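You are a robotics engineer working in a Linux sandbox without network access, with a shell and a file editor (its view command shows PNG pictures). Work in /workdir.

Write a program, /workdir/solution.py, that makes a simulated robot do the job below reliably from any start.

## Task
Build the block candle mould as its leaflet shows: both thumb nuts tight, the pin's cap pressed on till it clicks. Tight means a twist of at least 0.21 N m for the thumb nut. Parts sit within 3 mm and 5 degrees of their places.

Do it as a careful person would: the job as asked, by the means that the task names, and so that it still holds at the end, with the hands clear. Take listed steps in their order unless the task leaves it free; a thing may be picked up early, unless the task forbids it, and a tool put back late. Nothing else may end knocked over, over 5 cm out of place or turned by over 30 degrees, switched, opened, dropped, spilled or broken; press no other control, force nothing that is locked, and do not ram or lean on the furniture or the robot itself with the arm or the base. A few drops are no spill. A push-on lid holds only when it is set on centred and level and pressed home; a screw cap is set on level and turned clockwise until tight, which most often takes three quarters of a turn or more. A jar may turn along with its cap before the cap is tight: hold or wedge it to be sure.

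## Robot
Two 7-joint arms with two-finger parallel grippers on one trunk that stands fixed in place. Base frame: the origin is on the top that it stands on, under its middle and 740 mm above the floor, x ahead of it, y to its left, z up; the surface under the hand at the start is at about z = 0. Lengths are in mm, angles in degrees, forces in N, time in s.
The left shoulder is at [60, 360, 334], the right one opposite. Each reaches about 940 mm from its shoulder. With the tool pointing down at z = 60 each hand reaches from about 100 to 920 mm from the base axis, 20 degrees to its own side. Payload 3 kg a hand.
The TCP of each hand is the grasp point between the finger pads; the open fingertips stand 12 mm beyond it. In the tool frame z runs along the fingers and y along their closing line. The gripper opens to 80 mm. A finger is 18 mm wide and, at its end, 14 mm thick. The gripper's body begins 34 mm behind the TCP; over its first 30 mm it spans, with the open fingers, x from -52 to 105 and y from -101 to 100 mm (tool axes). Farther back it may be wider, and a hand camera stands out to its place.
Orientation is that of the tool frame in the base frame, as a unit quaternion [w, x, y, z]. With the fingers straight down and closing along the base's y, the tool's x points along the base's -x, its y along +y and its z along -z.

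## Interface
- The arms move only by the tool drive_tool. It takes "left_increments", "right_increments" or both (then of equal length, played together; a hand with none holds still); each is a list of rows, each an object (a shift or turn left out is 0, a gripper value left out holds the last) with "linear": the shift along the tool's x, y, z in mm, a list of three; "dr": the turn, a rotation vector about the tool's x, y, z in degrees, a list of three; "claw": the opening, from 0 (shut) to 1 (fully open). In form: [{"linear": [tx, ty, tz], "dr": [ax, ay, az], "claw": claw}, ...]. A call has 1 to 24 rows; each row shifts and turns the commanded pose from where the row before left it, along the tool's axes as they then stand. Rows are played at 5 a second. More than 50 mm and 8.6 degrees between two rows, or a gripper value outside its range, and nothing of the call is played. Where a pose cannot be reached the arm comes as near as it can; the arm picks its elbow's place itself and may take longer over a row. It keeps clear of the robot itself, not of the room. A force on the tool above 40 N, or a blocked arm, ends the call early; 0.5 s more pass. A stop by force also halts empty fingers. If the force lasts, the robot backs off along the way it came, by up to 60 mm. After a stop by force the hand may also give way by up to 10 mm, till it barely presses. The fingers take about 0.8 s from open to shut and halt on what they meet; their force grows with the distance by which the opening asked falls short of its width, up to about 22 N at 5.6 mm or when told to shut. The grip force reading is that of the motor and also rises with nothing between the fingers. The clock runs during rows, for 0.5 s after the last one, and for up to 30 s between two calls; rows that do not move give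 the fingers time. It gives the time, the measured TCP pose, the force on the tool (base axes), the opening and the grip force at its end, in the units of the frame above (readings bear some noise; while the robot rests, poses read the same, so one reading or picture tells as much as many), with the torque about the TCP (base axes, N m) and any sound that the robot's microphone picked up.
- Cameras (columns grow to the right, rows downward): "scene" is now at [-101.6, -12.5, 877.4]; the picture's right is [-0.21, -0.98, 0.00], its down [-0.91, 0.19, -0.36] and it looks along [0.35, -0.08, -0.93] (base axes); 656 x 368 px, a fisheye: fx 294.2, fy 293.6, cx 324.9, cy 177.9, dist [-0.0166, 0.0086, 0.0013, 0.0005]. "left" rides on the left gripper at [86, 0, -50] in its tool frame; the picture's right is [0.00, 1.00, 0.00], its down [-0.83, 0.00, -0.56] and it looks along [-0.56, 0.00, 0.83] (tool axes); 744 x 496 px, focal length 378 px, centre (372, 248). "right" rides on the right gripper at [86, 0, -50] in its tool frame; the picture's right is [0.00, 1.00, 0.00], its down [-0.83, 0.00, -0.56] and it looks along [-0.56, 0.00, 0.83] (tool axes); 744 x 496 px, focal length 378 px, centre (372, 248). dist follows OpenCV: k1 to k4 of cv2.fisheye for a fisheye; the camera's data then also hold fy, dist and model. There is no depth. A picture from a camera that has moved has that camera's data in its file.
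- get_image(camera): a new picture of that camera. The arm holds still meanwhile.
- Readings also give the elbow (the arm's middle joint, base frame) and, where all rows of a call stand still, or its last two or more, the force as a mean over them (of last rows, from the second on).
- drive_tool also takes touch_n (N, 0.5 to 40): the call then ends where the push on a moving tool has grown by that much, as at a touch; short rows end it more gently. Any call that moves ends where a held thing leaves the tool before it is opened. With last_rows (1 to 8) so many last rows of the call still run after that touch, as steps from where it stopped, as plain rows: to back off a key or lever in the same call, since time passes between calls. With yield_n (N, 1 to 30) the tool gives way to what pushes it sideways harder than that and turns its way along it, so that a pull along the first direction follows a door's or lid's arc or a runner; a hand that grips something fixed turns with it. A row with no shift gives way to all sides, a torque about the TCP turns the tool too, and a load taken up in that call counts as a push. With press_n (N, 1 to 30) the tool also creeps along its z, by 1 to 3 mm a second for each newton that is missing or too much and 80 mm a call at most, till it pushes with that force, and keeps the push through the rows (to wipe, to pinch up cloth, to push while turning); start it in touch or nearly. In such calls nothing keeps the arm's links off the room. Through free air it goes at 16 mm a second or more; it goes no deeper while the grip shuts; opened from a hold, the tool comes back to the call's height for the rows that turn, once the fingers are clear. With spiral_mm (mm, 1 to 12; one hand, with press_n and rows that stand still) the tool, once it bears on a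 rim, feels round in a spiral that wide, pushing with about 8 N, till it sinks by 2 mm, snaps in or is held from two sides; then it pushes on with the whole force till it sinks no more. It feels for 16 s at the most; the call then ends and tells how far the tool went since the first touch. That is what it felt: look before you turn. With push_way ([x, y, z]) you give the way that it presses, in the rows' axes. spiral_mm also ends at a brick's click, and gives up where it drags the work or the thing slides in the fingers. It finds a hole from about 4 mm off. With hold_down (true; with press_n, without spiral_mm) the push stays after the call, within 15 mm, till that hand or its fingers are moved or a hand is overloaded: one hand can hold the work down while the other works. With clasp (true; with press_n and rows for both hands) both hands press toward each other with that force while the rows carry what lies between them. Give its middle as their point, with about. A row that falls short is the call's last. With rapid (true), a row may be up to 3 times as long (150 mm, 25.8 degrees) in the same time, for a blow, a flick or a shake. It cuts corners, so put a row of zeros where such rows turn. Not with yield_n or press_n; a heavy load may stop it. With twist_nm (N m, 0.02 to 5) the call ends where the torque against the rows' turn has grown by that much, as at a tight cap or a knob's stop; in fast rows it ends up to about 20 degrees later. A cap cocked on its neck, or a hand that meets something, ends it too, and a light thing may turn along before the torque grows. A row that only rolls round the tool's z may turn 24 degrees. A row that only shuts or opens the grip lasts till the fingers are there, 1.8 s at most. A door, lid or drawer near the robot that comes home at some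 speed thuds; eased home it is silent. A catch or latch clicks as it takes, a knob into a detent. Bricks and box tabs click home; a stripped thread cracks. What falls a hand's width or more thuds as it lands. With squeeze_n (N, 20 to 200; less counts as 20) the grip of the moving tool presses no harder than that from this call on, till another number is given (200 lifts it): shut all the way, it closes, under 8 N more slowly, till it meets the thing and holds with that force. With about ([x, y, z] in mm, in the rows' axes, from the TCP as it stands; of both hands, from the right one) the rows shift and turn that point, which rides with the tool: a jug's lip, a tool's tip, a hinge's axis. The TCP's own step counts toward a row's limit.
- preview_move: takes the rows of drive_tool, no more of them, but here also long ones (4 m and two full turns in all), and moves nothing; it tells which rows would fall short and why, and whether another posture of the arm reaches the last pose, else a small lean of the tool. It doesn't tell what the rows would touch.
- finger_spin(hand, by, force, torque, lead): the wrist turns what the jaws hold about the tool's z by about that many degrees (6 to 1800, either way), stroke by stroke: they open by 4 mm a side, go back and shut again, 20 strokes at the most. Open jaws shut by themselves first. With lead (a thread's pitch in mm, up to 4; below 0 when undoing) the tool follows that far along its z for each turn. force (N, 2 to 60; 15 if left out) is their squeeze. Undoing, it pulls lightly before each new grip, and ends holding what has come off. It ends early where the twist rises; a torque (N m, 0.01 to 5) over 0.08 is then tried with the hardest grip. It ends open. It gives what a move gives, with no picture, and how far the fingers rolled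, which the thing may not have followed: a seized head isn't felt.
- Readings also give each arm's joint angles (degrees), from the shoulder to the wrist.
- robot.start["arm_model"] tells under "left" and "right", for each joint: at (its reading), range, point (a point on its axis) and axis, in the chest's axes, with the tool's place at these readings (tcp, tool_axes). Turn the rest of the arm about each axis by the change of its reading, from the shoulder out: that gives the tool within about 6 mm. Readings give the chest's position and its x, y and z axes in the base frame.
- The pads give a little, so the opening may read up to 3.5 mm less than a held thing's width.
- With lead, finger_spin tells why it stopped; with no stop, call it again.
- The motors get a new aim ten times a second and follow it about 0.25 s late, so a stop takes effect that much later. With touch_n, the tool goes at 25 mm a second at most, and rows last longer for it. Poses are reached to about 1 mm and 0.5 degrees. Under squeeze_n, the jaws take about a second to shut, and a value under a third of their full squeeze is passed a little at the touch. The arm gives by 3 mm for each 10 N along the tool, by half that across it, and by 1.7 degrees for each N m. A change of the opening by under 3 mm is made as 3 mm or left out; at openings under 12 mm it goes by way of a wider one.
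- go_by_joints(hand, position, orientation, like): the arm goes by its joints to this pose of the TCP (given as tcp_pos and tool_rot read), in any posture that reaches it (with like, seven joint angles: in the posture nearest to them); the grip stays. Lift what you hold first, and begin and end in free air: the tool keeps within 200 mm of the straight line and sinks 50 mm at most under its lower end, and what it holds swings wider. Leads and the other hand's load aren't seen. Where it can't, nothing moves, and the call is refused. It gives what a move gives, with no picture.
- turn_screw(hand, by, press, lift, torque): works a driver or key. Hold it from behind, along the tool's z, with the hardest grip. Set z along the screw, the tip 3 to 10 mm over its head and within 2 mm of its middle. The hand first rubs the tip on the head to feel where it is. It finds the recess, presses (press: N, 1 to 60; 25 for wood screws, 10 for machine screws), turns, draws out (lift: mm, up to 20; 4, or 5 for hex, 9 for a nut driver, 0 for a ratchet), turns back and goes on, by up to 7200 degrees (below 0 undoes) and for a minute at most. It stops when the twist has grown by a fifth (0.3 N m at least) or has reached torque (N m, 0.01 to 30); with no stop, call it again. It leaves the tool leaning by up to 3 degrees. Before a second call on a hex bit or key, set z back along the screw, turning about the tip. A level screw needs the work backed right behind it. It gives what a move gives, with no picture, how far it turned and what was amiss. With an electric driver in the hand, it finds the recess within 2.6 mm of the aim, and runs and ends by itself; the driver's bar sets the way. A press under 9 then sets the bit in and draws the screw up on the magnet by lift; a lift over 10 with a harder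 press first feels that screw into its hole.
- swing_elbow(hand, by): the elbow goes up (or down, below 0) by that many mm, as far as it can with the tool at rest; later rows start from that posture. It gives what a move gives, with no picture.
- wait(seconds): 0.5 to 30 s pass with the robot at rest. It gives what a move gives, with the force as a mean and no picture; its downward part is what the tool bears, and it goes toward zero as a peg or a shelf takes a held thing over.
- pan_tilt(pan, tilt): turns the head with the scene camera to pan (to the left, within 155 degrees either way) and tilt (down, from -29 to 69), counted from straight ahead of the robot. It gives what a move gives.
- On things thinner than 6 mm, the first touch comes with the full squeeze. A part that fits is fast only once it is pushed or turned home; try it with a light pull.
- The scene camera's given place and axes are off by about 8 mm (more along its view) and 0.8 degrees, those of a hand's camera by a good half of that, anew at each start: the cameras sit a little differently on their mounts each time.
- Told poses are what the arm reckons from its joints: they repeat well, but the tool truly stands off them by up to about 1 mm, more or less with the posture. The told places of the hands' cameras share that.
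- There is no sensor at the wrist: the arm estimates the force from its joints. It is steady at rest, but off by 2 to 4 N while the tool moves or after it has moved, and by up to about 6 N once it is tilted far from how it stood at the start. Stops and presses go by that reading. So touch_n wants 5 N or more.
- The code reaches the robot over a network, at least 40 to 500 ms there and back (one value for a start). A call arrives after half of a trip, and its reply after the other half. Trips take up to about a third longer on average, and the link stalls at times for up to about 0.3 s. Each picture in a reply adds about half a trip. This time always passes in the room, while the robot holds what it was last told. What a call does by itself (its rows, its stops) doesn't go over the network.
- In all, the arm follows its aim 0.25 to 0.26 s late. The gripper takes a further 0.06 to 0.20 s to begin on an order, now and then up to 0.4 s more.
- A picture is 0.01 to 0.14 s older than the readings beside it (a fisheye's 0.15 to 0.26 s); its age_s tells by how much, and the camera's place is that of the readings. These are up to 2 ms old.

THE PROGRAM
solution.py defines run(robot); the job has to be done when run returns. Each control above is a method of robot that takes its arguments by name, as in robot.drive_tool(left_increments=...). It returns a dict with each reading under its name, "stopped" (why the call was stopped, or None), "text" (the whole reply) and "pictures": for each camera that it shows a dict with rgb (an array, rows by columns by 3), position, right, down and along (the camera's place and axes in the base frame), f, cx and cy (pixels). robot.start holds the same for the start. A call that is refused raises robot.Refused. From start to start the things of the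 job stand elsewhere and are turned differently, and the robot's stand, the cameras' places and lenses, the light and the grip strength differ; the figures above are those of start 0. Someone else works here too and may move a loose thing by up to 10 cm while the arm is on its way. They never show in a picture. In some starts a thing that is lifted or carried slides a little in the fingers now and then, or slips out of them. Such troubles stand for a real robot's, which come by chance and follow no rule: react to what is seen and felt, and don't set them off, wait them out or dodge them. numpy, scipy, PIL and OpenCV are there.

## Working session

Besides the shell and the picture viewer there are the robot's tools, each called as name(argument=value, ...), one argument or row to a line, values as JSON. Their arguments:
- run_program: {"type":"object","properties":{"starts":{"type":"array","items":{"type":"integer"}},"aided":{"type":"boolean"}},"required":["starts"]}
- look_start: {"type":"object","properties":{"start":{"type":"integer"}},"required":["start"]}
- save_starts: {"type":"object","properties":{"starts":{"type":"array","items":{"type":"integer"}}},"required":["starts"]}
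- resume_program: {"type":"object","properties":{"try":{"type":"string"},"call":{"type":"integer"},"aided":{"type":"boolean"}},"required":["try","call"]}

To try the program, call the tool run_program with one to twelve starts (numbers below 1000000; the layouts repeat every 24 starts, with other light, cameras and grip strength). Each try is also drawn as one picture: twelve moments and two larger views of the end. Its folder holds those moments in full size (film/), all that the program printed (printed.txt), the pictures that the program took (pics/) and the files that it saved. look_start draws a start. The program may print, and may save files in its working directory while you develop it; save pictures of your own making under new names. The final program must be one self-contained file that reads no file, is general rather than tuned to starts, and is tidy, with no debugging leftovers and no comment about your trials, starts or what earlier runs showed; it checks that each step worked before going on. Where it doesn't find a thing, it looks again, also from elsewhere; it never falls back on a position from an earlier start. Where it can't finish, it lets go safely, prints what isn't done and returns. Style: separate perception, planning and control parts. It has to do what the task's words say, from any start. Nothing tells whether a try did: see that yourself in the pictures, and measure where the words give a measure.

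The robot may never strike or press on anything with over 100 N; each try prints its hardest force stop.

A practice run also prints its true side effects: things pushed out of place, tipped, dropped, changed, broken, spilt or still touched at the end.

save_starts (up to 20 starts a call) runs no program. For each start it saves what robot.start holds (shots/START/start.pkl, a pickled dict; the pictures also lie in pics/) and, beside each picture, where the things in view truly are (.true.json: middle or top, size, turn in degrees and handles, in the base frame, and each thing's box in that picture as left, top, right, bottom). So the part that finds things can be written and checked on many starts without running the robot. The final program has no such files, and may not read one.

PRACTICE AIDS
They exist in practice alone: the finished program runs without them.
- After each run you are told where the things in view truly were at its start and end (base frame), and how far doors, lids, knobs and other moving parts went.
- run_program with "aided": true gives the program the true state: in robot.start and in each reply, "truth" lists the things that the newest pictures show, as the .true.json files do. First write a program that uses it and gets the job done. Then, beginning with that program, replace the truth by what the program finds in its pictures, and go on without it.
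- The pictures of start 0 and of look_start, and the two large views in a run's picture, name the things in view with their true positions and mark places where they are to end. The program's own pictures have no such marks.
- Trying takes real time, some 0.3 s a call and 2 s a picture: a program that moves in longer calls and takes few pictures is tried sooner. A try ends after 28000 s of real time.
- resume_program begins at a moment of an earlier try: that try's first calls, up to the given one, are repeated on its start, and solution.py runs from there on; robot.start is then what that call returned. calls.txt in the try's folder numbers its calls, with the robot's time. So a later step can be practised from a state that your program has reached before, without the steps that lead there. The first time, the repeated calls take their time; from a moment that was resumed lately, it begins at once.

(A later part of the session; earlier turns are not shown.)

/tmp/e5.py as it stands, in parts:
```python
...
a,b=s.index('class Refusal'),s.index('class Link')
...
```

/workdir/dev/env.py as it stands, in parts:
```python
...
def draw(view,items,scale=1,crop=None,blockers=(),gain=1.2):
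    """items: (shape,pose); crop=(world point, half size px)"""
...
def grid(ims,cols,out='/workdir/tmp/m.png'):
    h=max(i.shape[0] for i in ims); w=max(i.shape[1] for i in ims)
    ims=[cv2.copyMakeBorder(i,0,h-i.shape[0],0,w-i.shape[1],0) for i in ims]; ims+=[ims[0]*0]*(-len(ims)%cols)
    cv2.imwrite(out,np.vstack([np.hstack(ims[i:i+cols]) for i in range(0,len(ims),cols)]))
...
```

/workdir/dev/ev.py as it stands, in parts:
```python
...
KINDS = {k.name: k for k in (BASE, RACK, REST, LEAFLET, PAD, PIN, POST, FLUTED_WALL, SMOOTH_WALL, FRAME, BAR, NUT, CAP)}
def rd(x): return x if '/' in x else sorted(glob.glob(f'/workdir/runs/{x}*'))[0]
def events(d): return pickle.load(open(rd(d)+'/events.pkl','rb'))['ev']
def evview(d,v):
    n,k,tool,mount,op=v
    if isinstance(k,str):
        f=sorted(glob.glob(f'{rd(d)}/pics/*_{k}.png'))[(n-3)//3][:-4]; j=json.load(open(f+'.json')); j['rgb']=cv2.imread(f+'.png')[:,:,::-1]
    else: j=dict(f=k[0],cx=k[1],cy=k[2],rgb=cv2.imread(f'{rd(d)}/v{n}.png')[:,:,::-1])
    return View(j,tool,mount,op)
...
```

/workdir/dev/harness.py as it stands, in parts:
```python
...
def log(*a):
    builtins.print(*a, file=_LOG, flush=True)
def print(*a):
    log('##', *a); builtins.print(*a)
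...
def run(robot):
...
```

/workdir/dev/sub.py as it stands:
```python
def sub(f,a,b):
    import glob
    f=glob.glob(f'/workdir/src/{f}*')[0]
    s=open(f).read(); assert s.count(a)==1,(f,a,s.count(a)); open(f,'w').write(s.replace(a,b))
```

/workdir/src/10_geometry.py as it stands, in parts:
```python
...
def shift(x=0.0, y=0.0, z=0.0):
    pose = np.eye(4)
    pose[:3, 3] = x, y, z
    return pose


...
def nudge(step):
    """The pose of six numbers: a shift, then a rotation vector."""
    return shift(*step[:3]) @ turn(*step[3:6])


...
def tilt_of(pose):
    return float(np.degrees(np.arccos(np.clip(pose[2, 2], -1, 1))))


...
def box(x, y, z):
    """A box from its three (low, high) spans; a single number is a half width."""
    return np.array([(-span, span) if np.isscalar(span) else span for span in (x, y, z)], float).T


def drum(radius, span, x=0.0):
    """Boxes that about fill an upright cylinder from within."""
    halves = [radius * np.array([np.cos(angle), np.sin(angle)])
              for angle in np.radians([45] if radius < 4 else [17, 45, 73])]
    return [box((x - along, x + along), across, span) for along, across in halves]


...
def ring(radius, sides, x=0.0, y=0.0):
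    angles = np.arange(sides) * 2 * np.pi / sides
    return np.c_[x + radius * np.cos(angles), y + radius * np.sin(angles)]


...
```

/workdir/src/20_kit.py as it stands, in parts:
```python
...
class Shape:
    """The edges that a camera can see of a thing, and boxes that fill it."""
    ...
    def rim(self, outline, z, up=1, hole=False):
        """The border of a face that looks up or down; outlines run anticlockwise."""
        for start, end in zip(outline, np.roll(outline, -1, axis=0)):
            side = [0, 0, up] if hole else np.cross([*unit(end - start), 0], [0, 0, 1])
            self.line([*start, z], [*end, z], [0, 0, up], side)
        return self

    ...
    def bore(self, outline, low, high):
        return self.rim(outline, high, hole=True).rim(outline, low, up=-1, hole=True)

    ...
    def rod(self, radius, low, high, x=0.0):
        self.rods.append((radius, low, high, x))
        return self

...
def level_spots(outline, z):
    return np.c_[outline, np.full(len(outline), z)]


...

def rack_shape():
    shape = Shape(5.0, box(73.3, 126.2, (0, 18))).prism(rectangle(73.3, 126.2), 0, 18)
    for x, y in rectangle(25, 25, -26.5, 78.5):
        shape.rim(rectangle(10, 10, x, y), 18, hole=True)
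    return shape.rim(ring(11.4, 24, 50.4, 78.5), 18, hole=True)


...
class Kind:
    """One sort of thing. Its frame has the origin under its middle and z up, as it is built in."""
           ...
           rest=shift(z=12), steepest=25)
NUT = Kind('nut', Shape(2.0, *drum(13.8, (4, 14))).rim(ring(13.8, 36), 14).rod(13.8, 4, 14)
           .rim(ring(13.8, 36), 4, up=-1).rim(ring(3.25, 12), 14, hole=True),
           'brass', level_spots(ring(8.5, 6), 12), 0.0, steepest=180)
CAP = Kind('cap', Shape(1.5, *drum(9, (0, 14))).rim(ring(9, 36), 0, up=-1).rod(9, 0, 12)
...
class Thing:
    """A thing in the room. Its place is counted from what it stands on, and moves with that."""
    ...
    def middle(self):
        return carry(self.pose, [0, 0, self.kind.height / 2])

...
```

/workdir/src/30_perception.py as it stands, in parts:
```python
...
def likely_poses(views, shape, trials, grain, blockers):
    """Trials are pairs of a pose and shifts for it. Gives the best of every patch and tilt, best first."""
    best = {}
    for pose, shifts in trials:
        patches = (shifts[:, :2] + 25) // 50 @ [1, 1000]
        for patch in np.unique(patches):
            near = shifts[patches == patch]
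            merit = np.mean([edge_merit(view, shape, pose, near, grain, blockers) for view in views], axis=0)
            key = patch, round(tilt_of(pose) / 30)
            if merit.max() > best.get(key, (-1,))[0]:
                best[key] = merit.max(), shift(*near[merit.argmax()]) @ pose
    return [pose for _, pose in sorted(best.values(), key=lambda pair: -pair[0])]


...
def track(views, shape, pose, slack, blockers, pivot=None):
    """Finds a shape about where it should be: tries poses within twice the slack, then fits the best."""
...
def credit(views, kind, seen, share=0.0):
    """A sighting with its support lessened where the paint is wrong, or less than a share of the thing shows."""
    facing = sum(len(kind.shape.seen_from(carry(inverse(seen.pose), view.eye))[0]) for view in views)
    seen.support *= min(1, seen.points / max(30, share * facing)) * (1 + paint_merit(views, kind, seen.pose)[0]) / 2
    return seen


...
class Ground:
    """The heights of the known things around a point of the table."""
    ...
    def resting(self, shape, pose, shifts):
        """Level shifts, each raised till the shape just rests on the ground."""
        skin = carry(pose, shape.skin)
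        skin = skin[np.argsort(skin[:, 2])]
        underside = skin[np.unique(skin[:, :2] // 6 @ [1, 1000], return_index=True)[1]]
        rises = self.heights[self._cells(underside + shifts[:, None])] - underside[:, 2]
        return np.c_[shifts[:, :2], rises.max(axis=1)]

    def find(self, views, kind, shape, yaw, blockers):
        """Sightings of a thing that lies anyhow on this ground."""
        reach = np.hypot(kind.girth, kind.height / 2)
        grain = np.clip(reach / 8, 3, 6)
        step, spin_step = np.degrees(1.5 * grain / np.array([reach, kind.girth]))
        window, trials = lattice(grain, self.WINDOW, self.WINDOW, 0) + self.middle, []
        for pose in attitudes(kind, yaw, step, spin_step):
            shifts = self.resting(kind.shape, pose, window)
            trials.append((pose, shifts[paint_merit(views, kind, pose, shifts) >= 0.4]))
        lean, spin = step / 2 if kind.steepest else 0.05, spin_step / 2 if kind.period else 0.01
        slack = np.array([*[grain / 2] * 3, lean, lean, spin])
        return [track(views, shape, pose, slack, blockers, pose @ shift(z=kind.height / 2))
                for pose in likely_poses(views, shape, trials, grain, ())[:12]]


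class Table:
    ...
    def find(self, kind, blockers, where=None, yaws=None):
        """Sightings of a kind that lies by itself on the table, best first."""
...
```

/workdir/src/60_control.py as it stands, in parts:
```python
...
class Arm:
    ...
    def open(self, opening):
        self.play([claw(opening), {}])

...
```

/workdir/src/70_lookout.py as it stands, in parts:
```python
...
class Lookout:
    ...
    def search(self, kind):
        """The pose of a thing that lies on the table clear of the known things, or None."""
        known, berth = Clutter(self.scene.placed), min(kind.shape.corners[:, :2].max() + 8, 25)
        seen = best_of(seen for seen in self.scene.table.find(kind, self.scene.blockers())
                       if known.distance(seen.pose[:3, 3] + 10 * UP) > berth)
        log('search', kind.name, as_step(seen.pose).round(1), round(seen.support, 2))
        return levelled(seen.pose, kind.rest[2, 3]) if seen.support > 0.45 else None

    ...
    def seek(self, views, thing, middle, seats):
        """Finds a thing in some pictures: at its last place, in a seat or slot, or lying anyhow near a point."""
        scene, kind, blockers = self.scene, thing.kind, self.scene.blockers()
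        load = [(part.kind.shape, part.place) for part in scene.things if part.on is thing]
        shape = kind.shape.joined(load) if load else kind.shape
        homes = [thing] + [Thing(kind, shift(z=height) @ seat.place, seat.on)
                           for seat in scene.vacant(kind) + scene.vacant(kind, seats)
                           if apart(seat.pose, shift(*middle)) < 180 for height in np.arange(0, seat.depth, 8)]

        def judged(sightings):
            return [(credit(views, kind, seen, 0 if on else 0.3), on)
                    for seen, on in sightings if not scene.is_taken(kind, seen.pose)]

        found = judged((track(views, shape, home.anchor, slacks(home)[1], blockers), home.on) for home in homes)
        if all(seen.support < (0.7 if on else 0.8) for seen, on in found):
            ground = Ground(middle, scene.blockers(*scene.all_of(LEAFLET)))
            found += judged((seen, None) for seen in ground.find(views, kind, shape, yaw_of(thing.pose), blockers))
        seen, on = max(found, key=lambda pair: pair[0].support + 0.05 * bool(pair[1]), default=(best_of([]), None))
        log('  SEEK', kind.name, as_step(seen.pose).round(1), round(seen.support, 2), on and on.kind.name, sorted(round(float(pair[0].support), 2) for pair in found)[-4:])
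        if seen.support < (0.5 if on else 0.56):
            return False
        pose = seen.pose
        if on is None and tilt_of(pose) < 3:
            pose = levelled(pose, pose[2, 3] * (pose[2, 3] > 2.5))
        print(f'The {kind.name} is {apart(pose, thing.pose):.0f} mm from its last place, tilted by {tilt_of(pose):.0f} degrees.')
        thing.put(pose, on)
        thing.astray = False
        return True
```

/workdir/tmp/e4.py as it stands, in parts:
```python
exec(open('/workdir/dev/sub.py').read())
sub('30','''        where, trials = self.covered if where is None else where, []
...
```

```bash
cd /workdir && cat > dev/t_seekshow.py <<'P'
# t_seekshow.py run... : crops of the views of each SEEK of a kind
exec(open('/workdir/dev/ev.py').read().split("if __name__")[0])
import re
kind=sys.argv[1]; ims=[]; half=int(sys.argv[2]); sc=float(sys.argv[3])
for d in sys.argv[4:]:
    E=events(d); last=None
    for l in open(rd(d)+'/log.txt'):
        if l.startswith('   track'): last=int(l.split()[1])
        if l.startswith('  SEEK '+kind):
            v=[float(x) for x in re.search(r'\[(.*?)\]',l)[1].split()]; pose=nudge(np.array(v)); print(d,last,l.strip())
            ims+=[draw(evview(d,w),[(KINDS[kind].shape,pose)],sc,(Thing(KINDS[kind],pose).middle,half)) for w in (E[last]['views']*2)[:4]]
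grid(ims,4)
P
python3 dev/t_seekshow.py nut 25 6 040_start22 040_start3 040_start8
```

```text
040_start22 455 SEEK nut [ 372.8 -368.1   14.3  149.5   95.9    1.5] 0.95 None [0.94, 0.95, 0.95, 0.95]
040_start22 475 SEEK nut [334.5  -5.7  13.1  41.1 101.  101.4] 0.92 None [0.45, 0.49, 0.56, 0.92]
040_start3 434 SEEK nut [ 185.9 -120.7   17.5  161.   -75.6    0. ] 0.93 None [0.9, 0.9, 0.92, 0.93]
040_start3 460 SEEK nut [202.3 -88.4  12.5   2.2 126.8 127.1] 0.81 None [0.54, 0.57, 0.75, 0.81]
040_start8 29 SEEK nut [ 500.1 -376.6   12.6   90.3    0.5   -0.5] 0.87 None [0.54, 0.55, 0.57, 0.87]
```

View /workdir/tmp/m.png

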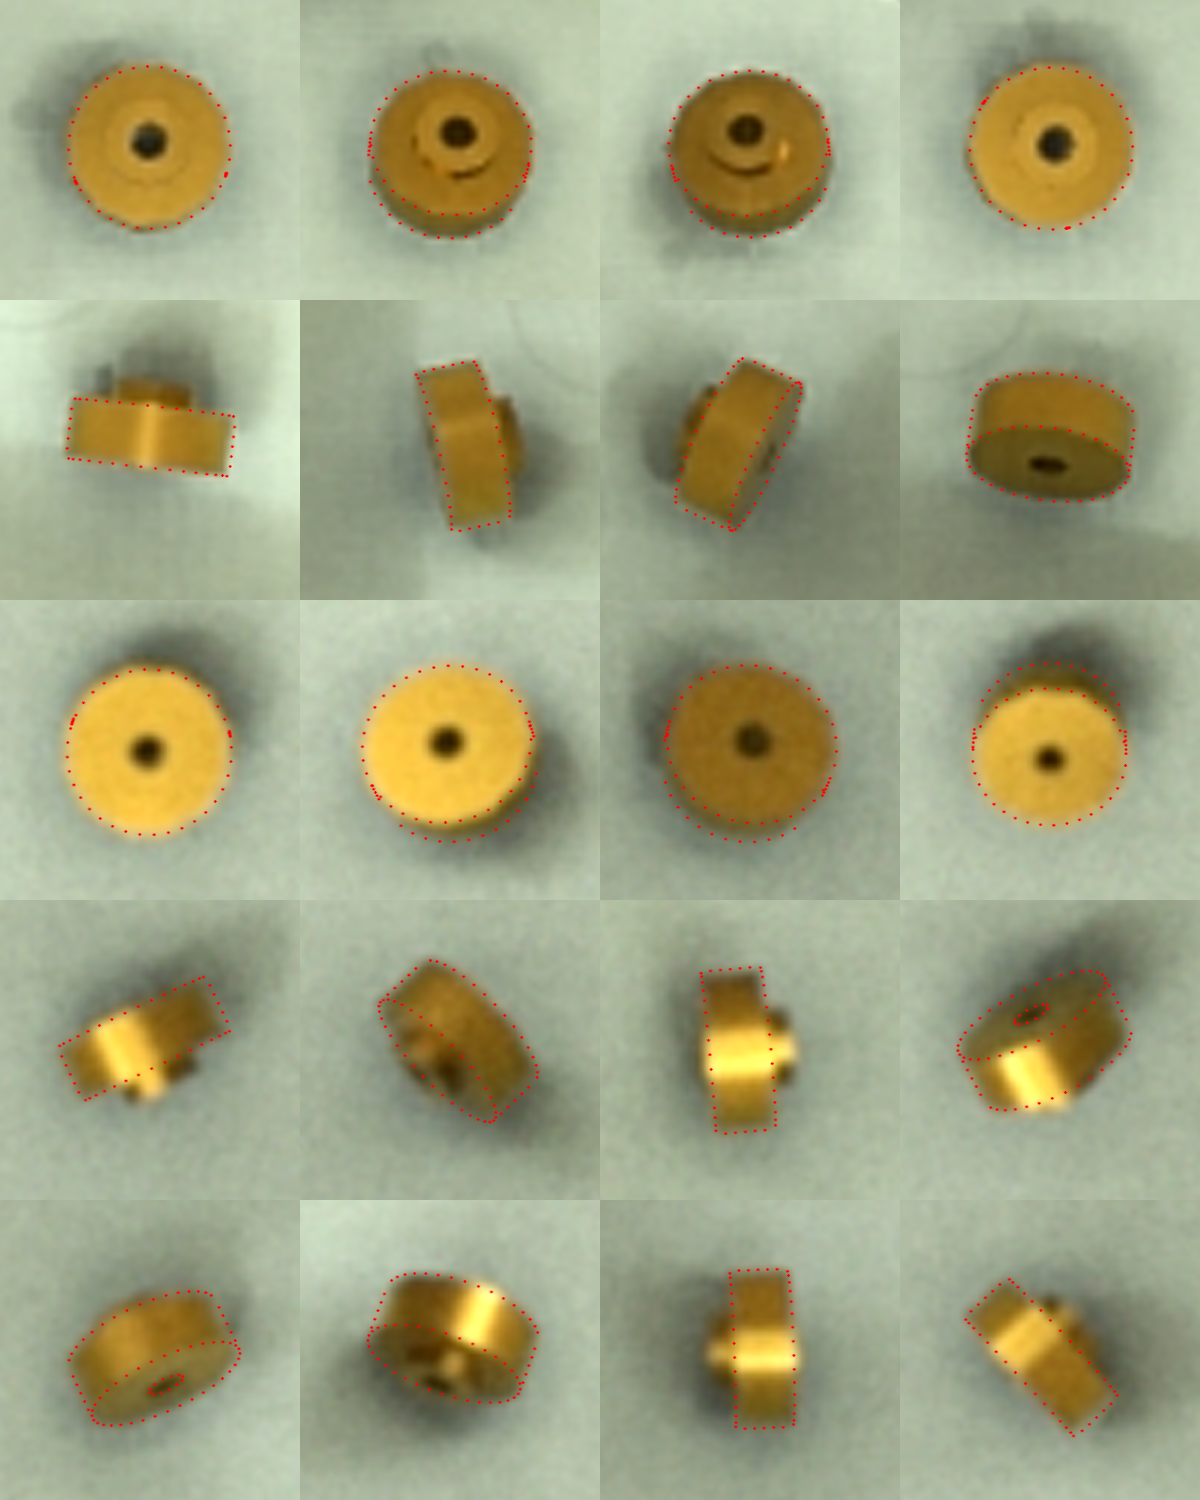

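```bash
cd /workdir && python3 - <<'P'
exec(open('dev/sub.py').read())
sub('20','''NUT = Kind('nut', Shape(2.0, *drum(13.8, (4, 14))).rim(ring(13.8, 36), 14).rod(13.8, 4, 14)
           .rim(ring(13.8, 36), 4, up=-1).rim(ring(3.25, 12), 14, hole=True),
           'brass', level_spots(ring(8.5, 6), 12), 0.0, steepest=180)''','''NUT = Kind('nut', nut_shape(), 'brass', level_spots(ring(8.5, 6), 12), 0.0, steepest=180)''')
sub('20','''def rack_shape():''','''def nut_shape():
    shape = Shape(2.0, *drum(13.8, (4, 14)), box(4.4, 4.4, (0, 4))).bore(ring(3.1, 12), 0, 14).rim(ring(13.8, 36), 14)
    return shape.rod(13.8, 4, 14).rim(ring(13.8, 36), 4, up=-1).rod(6.4, 0, 4).rim(ring(6.4, 18), 0, up=-1)


def rack_shape():''')
sub('30','''Gives the best of every patch and tilt, best first."""''','''Gives the best of every patch and lie, best first."""''')
sub('30','key = patch, round(tilt_of(pose) / 30)','key = patch, *np.round(1.4 * pose[:3, 2])')
sub('30','''        return [track(views, shape, pose, slack, blockers, pose @ shift(z=kind.height / 2))
                for pose in likely_poses(views, shape, trials, grain, ())[:12]]''','''        found = [track(views, shape, pose, slack, blockers, pose @ shift(z=kind.height / 2))
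                 for pose in likely_poses(views, shape, trials, grain, ())[:20]]
        for seen in found:
            seen.support *= 1 - np.clip(abs(self.resting(kind.shape, seen.pose, np.zeros((1, 3)))[0, 2]) - 1, 0, 5) / 30
        return found''')
sub('70','''        if on is None and tilt_of(pose) < 3:''','''        if on is None and tilt_of(pose) < (12 if kind.steepest == 180 and pose[2, 3] < 2.5 else 3):''')
open('dev/t_reseek.py','w').write('''# t_reseek.py kind half scale run... : reruns Ground.find on the views of each SEEK
exec(open('/workdir/dev/ev.py').read().split("if __name__")[0])
import re
name=sys.argv[1]; kind=KINDS[name]; ims=[]; half=int(sys.argv[2]); sc=float(sys.argv[3])
for d in sys.argv[4:]:
    E=events(d); last=None
    for l in open(rd(d)+'/log.txt'):
        if l.startswith('   track'): last=int(l.split()[1])
        if l.startswith('  SEEK '+name):
            v=[float(x) for x in re.search(r'\\[(.*?)\\]',l)[1].split()]; pose=nudge(np.array(v)); e=E[last]
            views=[evview(d,w) for w in e['views']]; t=time.time()
            found=Ground(np.r_[pose[:2,3]+[20,-13],0],[b for b in e['blockers'] if b[1][0,1,2]<200]).find(views,kind,kind.shape,0,e['blockers'])
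            found=sorted((credit(views,kind,s,0.3) for s in found),key=lambda s:-s.support)
            print(d,round(time.time()-t),'s was',pose[:3,2].round(2)); shown=[]
            for s in found:
                if len(shown)<3 and all(s.pose[:3,2]@o.pose[:3,2]<0.9 or np.linalg.norm(s.pose[:3,3]-o.pose[:3,3])>8 for o in shown):
                    shown.append(s); print('   ',Thing(kind,s.pose).middle.round(1),s.pose[:3,2].round(2),round(s.support,2),s.points)
            ims+=[draw(w,[(kind.shape,found[0].pose)],sc,(Thing(kind,found[0].pose).middle,half)) for w in (views*2)[:4]]
grid(ims,4)
''')
P
OMP_NUM_THREADS=1 python3 dev/t_reseek.py nut 25 5 040_start22 040_start3 040_start8
```

```text
040_start22 10 s was [ 0.04 -0.03 -1.  ]
    [ 373.2 -368.4    7.4] [-0.02 -0.04 -1.  ] 0.87 352
    [ 373.  -368.     3.7] [ 0.03 -0.04  1.  ] 0.8 274
040_start22 10 s was [0.7  0.71 0.  ]
    [342.1   2.2  13.2] [-0.69 -0.72 -0.  ] 0.9 274
    [339.4  -0.6  13.1] [0.7  0.71 0.  ] 0.69 297
    [344.3   4.5  10.3] [-0.6  -0.61  0.52] 0.49 296
040_start3 10 s was [-0.02 -0.03 -1.  ]
    [ 185.9 -121.2    6.5] [-0.01  0.04  1.  ] 0.93 272
    [ 185.8 -121.    10.1] [-0.01 -0.06 -1.  ] 0.63 360
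    [ 186.1 -119.8   10.5] [-0.43 -0.33  0.84] 0.54 300
040_start3 9 s was [0.02 1.   0.  ]
    [202.3 -81.3  13. ] [0.03 1.   0.01] 0.84 282
    [202.1 -77.5  12.5] [-0.02 -1.    0.01] 0.67 283
    [202.1 -78.2  11.5] [ 0.07 -0.75  0.65] 0.5 304
040_start8 9 s was [-0.   -1.   -0.01]
    [ 500.  -383.6   12.6] [ 0.01 -1.   -0.  ] 0.85 284
    [ 500.  -387.5   12.7] [-0.    1.    0.01] 0.72 282
    [ 499.8 -384.    14.5] [ 0.07 -0.74 -0.67] 0.48 377
```

View /workdir/tmp/m.png

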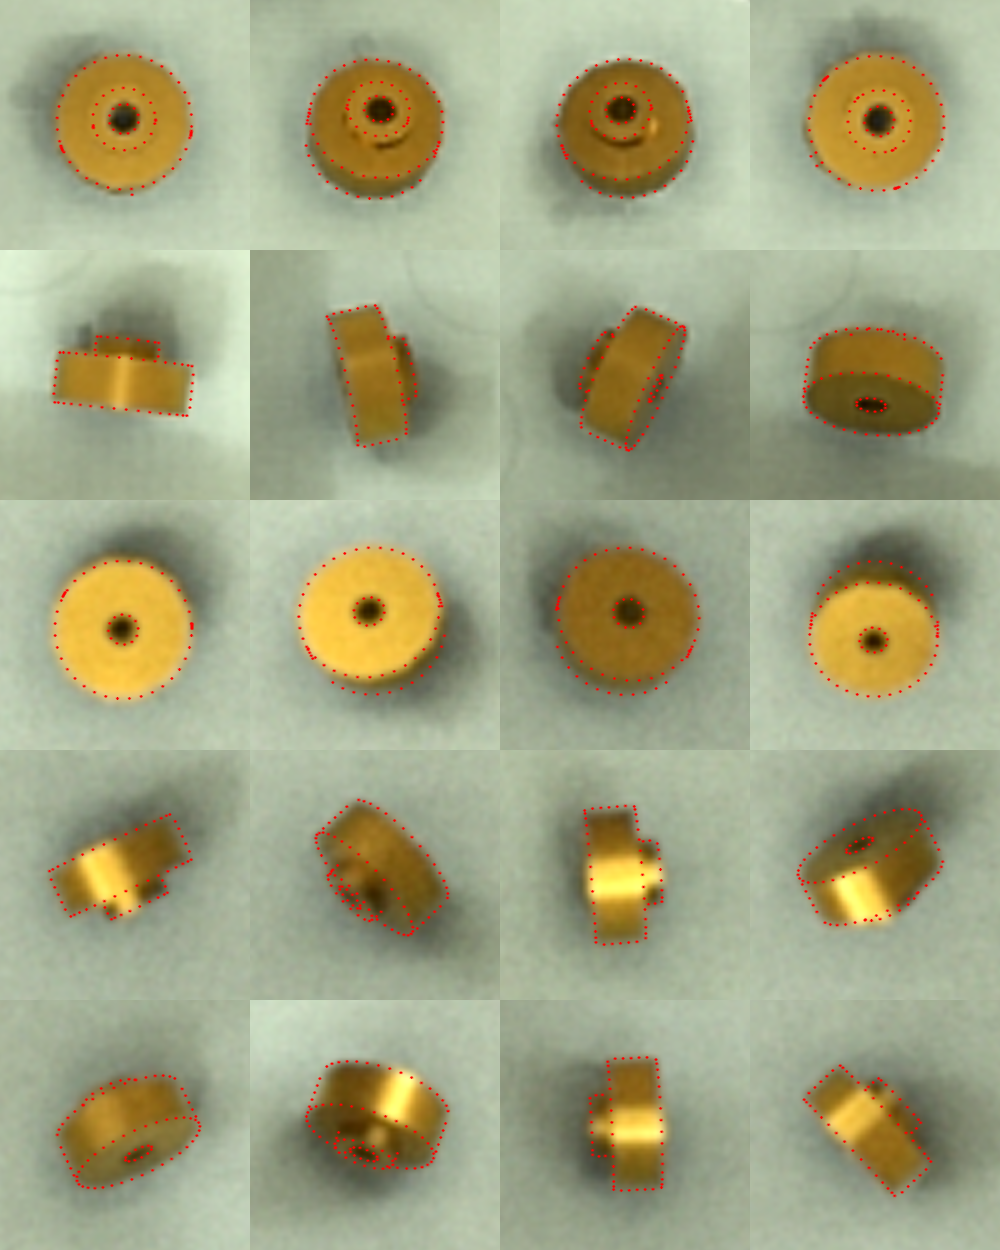

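```bash
cd /workdir && python3 - <<'P'
exec(open('dev/sub.py').read())
sub('20','.rod(6.4, 0, 4).rim(ring(6.4, 18), 0, up=-1)','.rod(6.8, 0, 4).rim(ring(6.8, 18), 0, up=-1)')
sub('20','box(4.4, 4.4, (0, 4))','box(4.8, 4.8, (0, 4))')
sub('30','''            seen.support *= 1 - np.clip(abs(self.resting(kind.shape, seen.pose, np.zeros((1, 3)))[0, 2]) - 1, 0, 5) / 30''',
'''            gap = abs(self.resting(kind.shape, seen.pose, np.zeros((1, 3)))[0, 2])
            seen.support *= 1 - np.clip(gap - 1, 0, 5) / 20''')
P
grep -n -B7 -A3 "left the tool" runs/040_start5/log.txt runs/040_start6/log.txt | grep -v "track\|image" | sed -E 's/ +/ /g; s/runs.040_//; s/log.txt//' | cut -c1-200; ls runs/040_start5/cp* runs/040_start6/cp*
OMP_NUM_THREADS=1 python3 dev/t_seekshow.py "fluted wall" 130 1.3 040_start5; cp tmp/m.png tmp/m1.png;  python3 dev/t_seekshow.py "smooth wall" 130 1.3 040_start6; python3 -c "
import cv2,numpy as np
a,b=cv2.imread('tmp/m1.png'),cv2.imread('tmp/m.png'); cv2.imwrite('tmp/m.png',np.vstack([a[-338:],b]))"
```

```text
start5/-521-304 540s drive r 8 {'touch_n': 9} p [272.3 43.1 87.9] z [0. 0.] F [-0.8 0. -2.3] M [ 0.17 -0.14 -0.24] w 76.7 [ 59 13 3 146 -2 21 66] 
start5/-522-305 542s drive r 2 p [272.3 43.1 87.9] z [0. 0.] F [-2. 0.1 -3.1] M [ 0.09 -0.3 -0.25] w 60.1 
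start5/-523- gripped 60.1
start5/:524:306 544s drive r 6 p [272. 42.7 112.1] z [0. 0.] F [ 1. -1.5 -2.4] M [ 0.19 0.1 -0.21] w 30.5 stopped in row 6 (right hand): the held thing left the tool; the commanded pose is now the mea
start5/:525:## Trouble: the right hand was stopped: stopped in row 6 (right hand): the held thing left the tool; the commanded pose is now the measured one.
start5/-526-## The fluted wall is no longer in the fingers.
start5/-527-307 545s drive r 5 p [271.2 42.8 152.7] z [0. 0.] F [-0.1 -1.9 -3.1] M [ 0.34 -0.18 -0.19] w 0.0 
start5/-528-308 548s drive r 10 p [269.5 42.7 329.7] z [0. 0.] F [ 0. 2.3 -3.7] M [ 0.01 0.02 -0.28] w 0.0 [ 57 -16 5 136 2 59 64] 
--
start5/-586- gripped 60.1
start5/-587-338 599s drive r 6 p [271.5 44. 113.1] z [0.01 0. ] F [-0.1 -0.9 -1.5] M [ 0.22 -0.06 -0.3 ] w 60.1 
start5/-588-339 601s drive r 5 p [271.7 43.4 152.9] z [ 0.01 -0.01] F [-1. -2. 0.6] M [ 0.35 0.01 -0.14] w 60.1 
start5/-589-340 604s drive r 10 p [270.9 43.8 330.4] z [ 0. -0.01] F [-0.7 -0.1 -1.6] M [ 0.1 -0.05 -0.25] w 60.1 [ 59 -16 3 136 1 60 65] 
start5/:593:342 606s go_by r 0 p [289.7 -51.4 388.1] z [-0.03 0.09] F [ 1.3 -2.3 -2.4] M [0.2 0.24 0.01] w 21.8 [ 28 -35 20 142 17 69 73] stopped (right hand): the held thing left the tool; the comman
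start5/:594:## Trouble: the right arm was stopped: stopped (right hand): the held thing left the tool; the commanded pose is now the measured one.
start5/-595-## The fluted wall is no longer in the fingers.
start5/-596-343 609s go_by r 0 p [ 390. -429.9 509.3] z [-0.56 0. ] F [-1.1 1.7 -2.7] M [-0.03 0.1 -0.24] w 0.0 [ -4 -16 -4 108 -6 122 -8] 
start5/-597-344 610s drive r 1 p [ 390.1 -429.4 509.2] z [-0.56 -0. ] F [-1. 1.6 -2.8] M [ 0. 0.1 -0.22] w 0.0 
--
start6/-900-483 882s drive r 6 p [138.1 80.5 112.4] z [-0. 0.] F [ 0.7 -1.2 -2.3] M [ 0.36 0.05 -0.05] w 60.0 
start6/-901-484 883s drive r 5 p [137.7 81.2 152.6] z [-0. -0.01] F [ 1.6 0.9 -0.1] M [ 0.04 0.15 -0.06] w 60.0 
start6/-902-485 886s drive r 10 p [137.5 80.7 330.1] z [-0. 0.] F [-0.7 -0.2 -2. ] M [ 0.1 -0.02 -0.12] w 60.0 [ 44 -21 34 137 13 61 52] 
start6/-906- SLID [-0.9 0.05 0.64 0.36 1.34 -0.23]
start6/:907:487 888s go_by r 0 p [228.3 29.4 333.4] z [ 0.02 -0.01] F [-1.5 -1. -0.4] M [ 0.3 -0.18 -0.06] w 10.1 [ 39 -24 26 141 10 61 21] stopped (right hand): the held thing left the tool; the comm
start6/:908:## Trouble: the right arm was stopped: stopped (right hand): the held thing left the tool; the commanded pose is now the measured one.
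start6/-909-## The smooth wall is no longer in the fingers.
start6/-910-488 890s go_by r 0 p [ 391.4 -430.3 508.3] z [-0.56 0. ] F [-0.6 -0.7 -0.7] M [ 0.2 0.17 -0.06] w 0.0 [ -4 -16 -4 108 -6 121 -9] 
start6/-911-489 891s drive r 1 p [ 391.4 -430.3 508.2] z [-0.56 0. ] F [-0.7 -0.7 -0.7] M [ 0.2 0.18 -0.09] w 0.0 
runs/040_start5/cp_0.pkl
runs/040_start5/cp_1.pkl
runs/040_start5/cp_2.pkl
runs/040_start5/cp_3.pkl
runs/040_start5/cp_4.pkl
runs/040_start5/cp_5.pkl
runs/040_start5/cp_6.pkl
runs/040_start5/cp_survey.pkl
runs/040_start6/cp_0.pkl
runs/040_start6/cp_1.pkl
runs/040_start6/cp_2.pkl
runs/040_start6/cp_3.pkl
runs/040_start6/cp_4.pkl
runs/040_start6/cp_5.pkl
runs/040_start6/cp_6.pkl
runs/040_start6/cp_7.pkl
runs/040_start6/cp_8.pkl
runs/040_start6/cp_survey.pkl
040_start5 172 SEEK fluted wall [272.3  43.6   5.2   0.2  -0.4 -92.9] 0.87 rack [0.14, 0.86, 0.87]
040_start5 222 SEEK fluted wall [194.8  48.9  14.3  22.6  19.5  85.3] 0.41 None [0.25, 0.26, 0.33, 0.41]
040_start5 235 SEEK fluted wall [442.7  18.2   0.4  38.6 103.2 104.8] 0.88 None [0.39, 0.86, 0.88, 0.88]
040_start6 355 SEEK smooth wall [253.1 118.9  13.1  76.  -54.1 -57.5] 0.59 None [0.47, 0.53, 0.57, 0.59]
```

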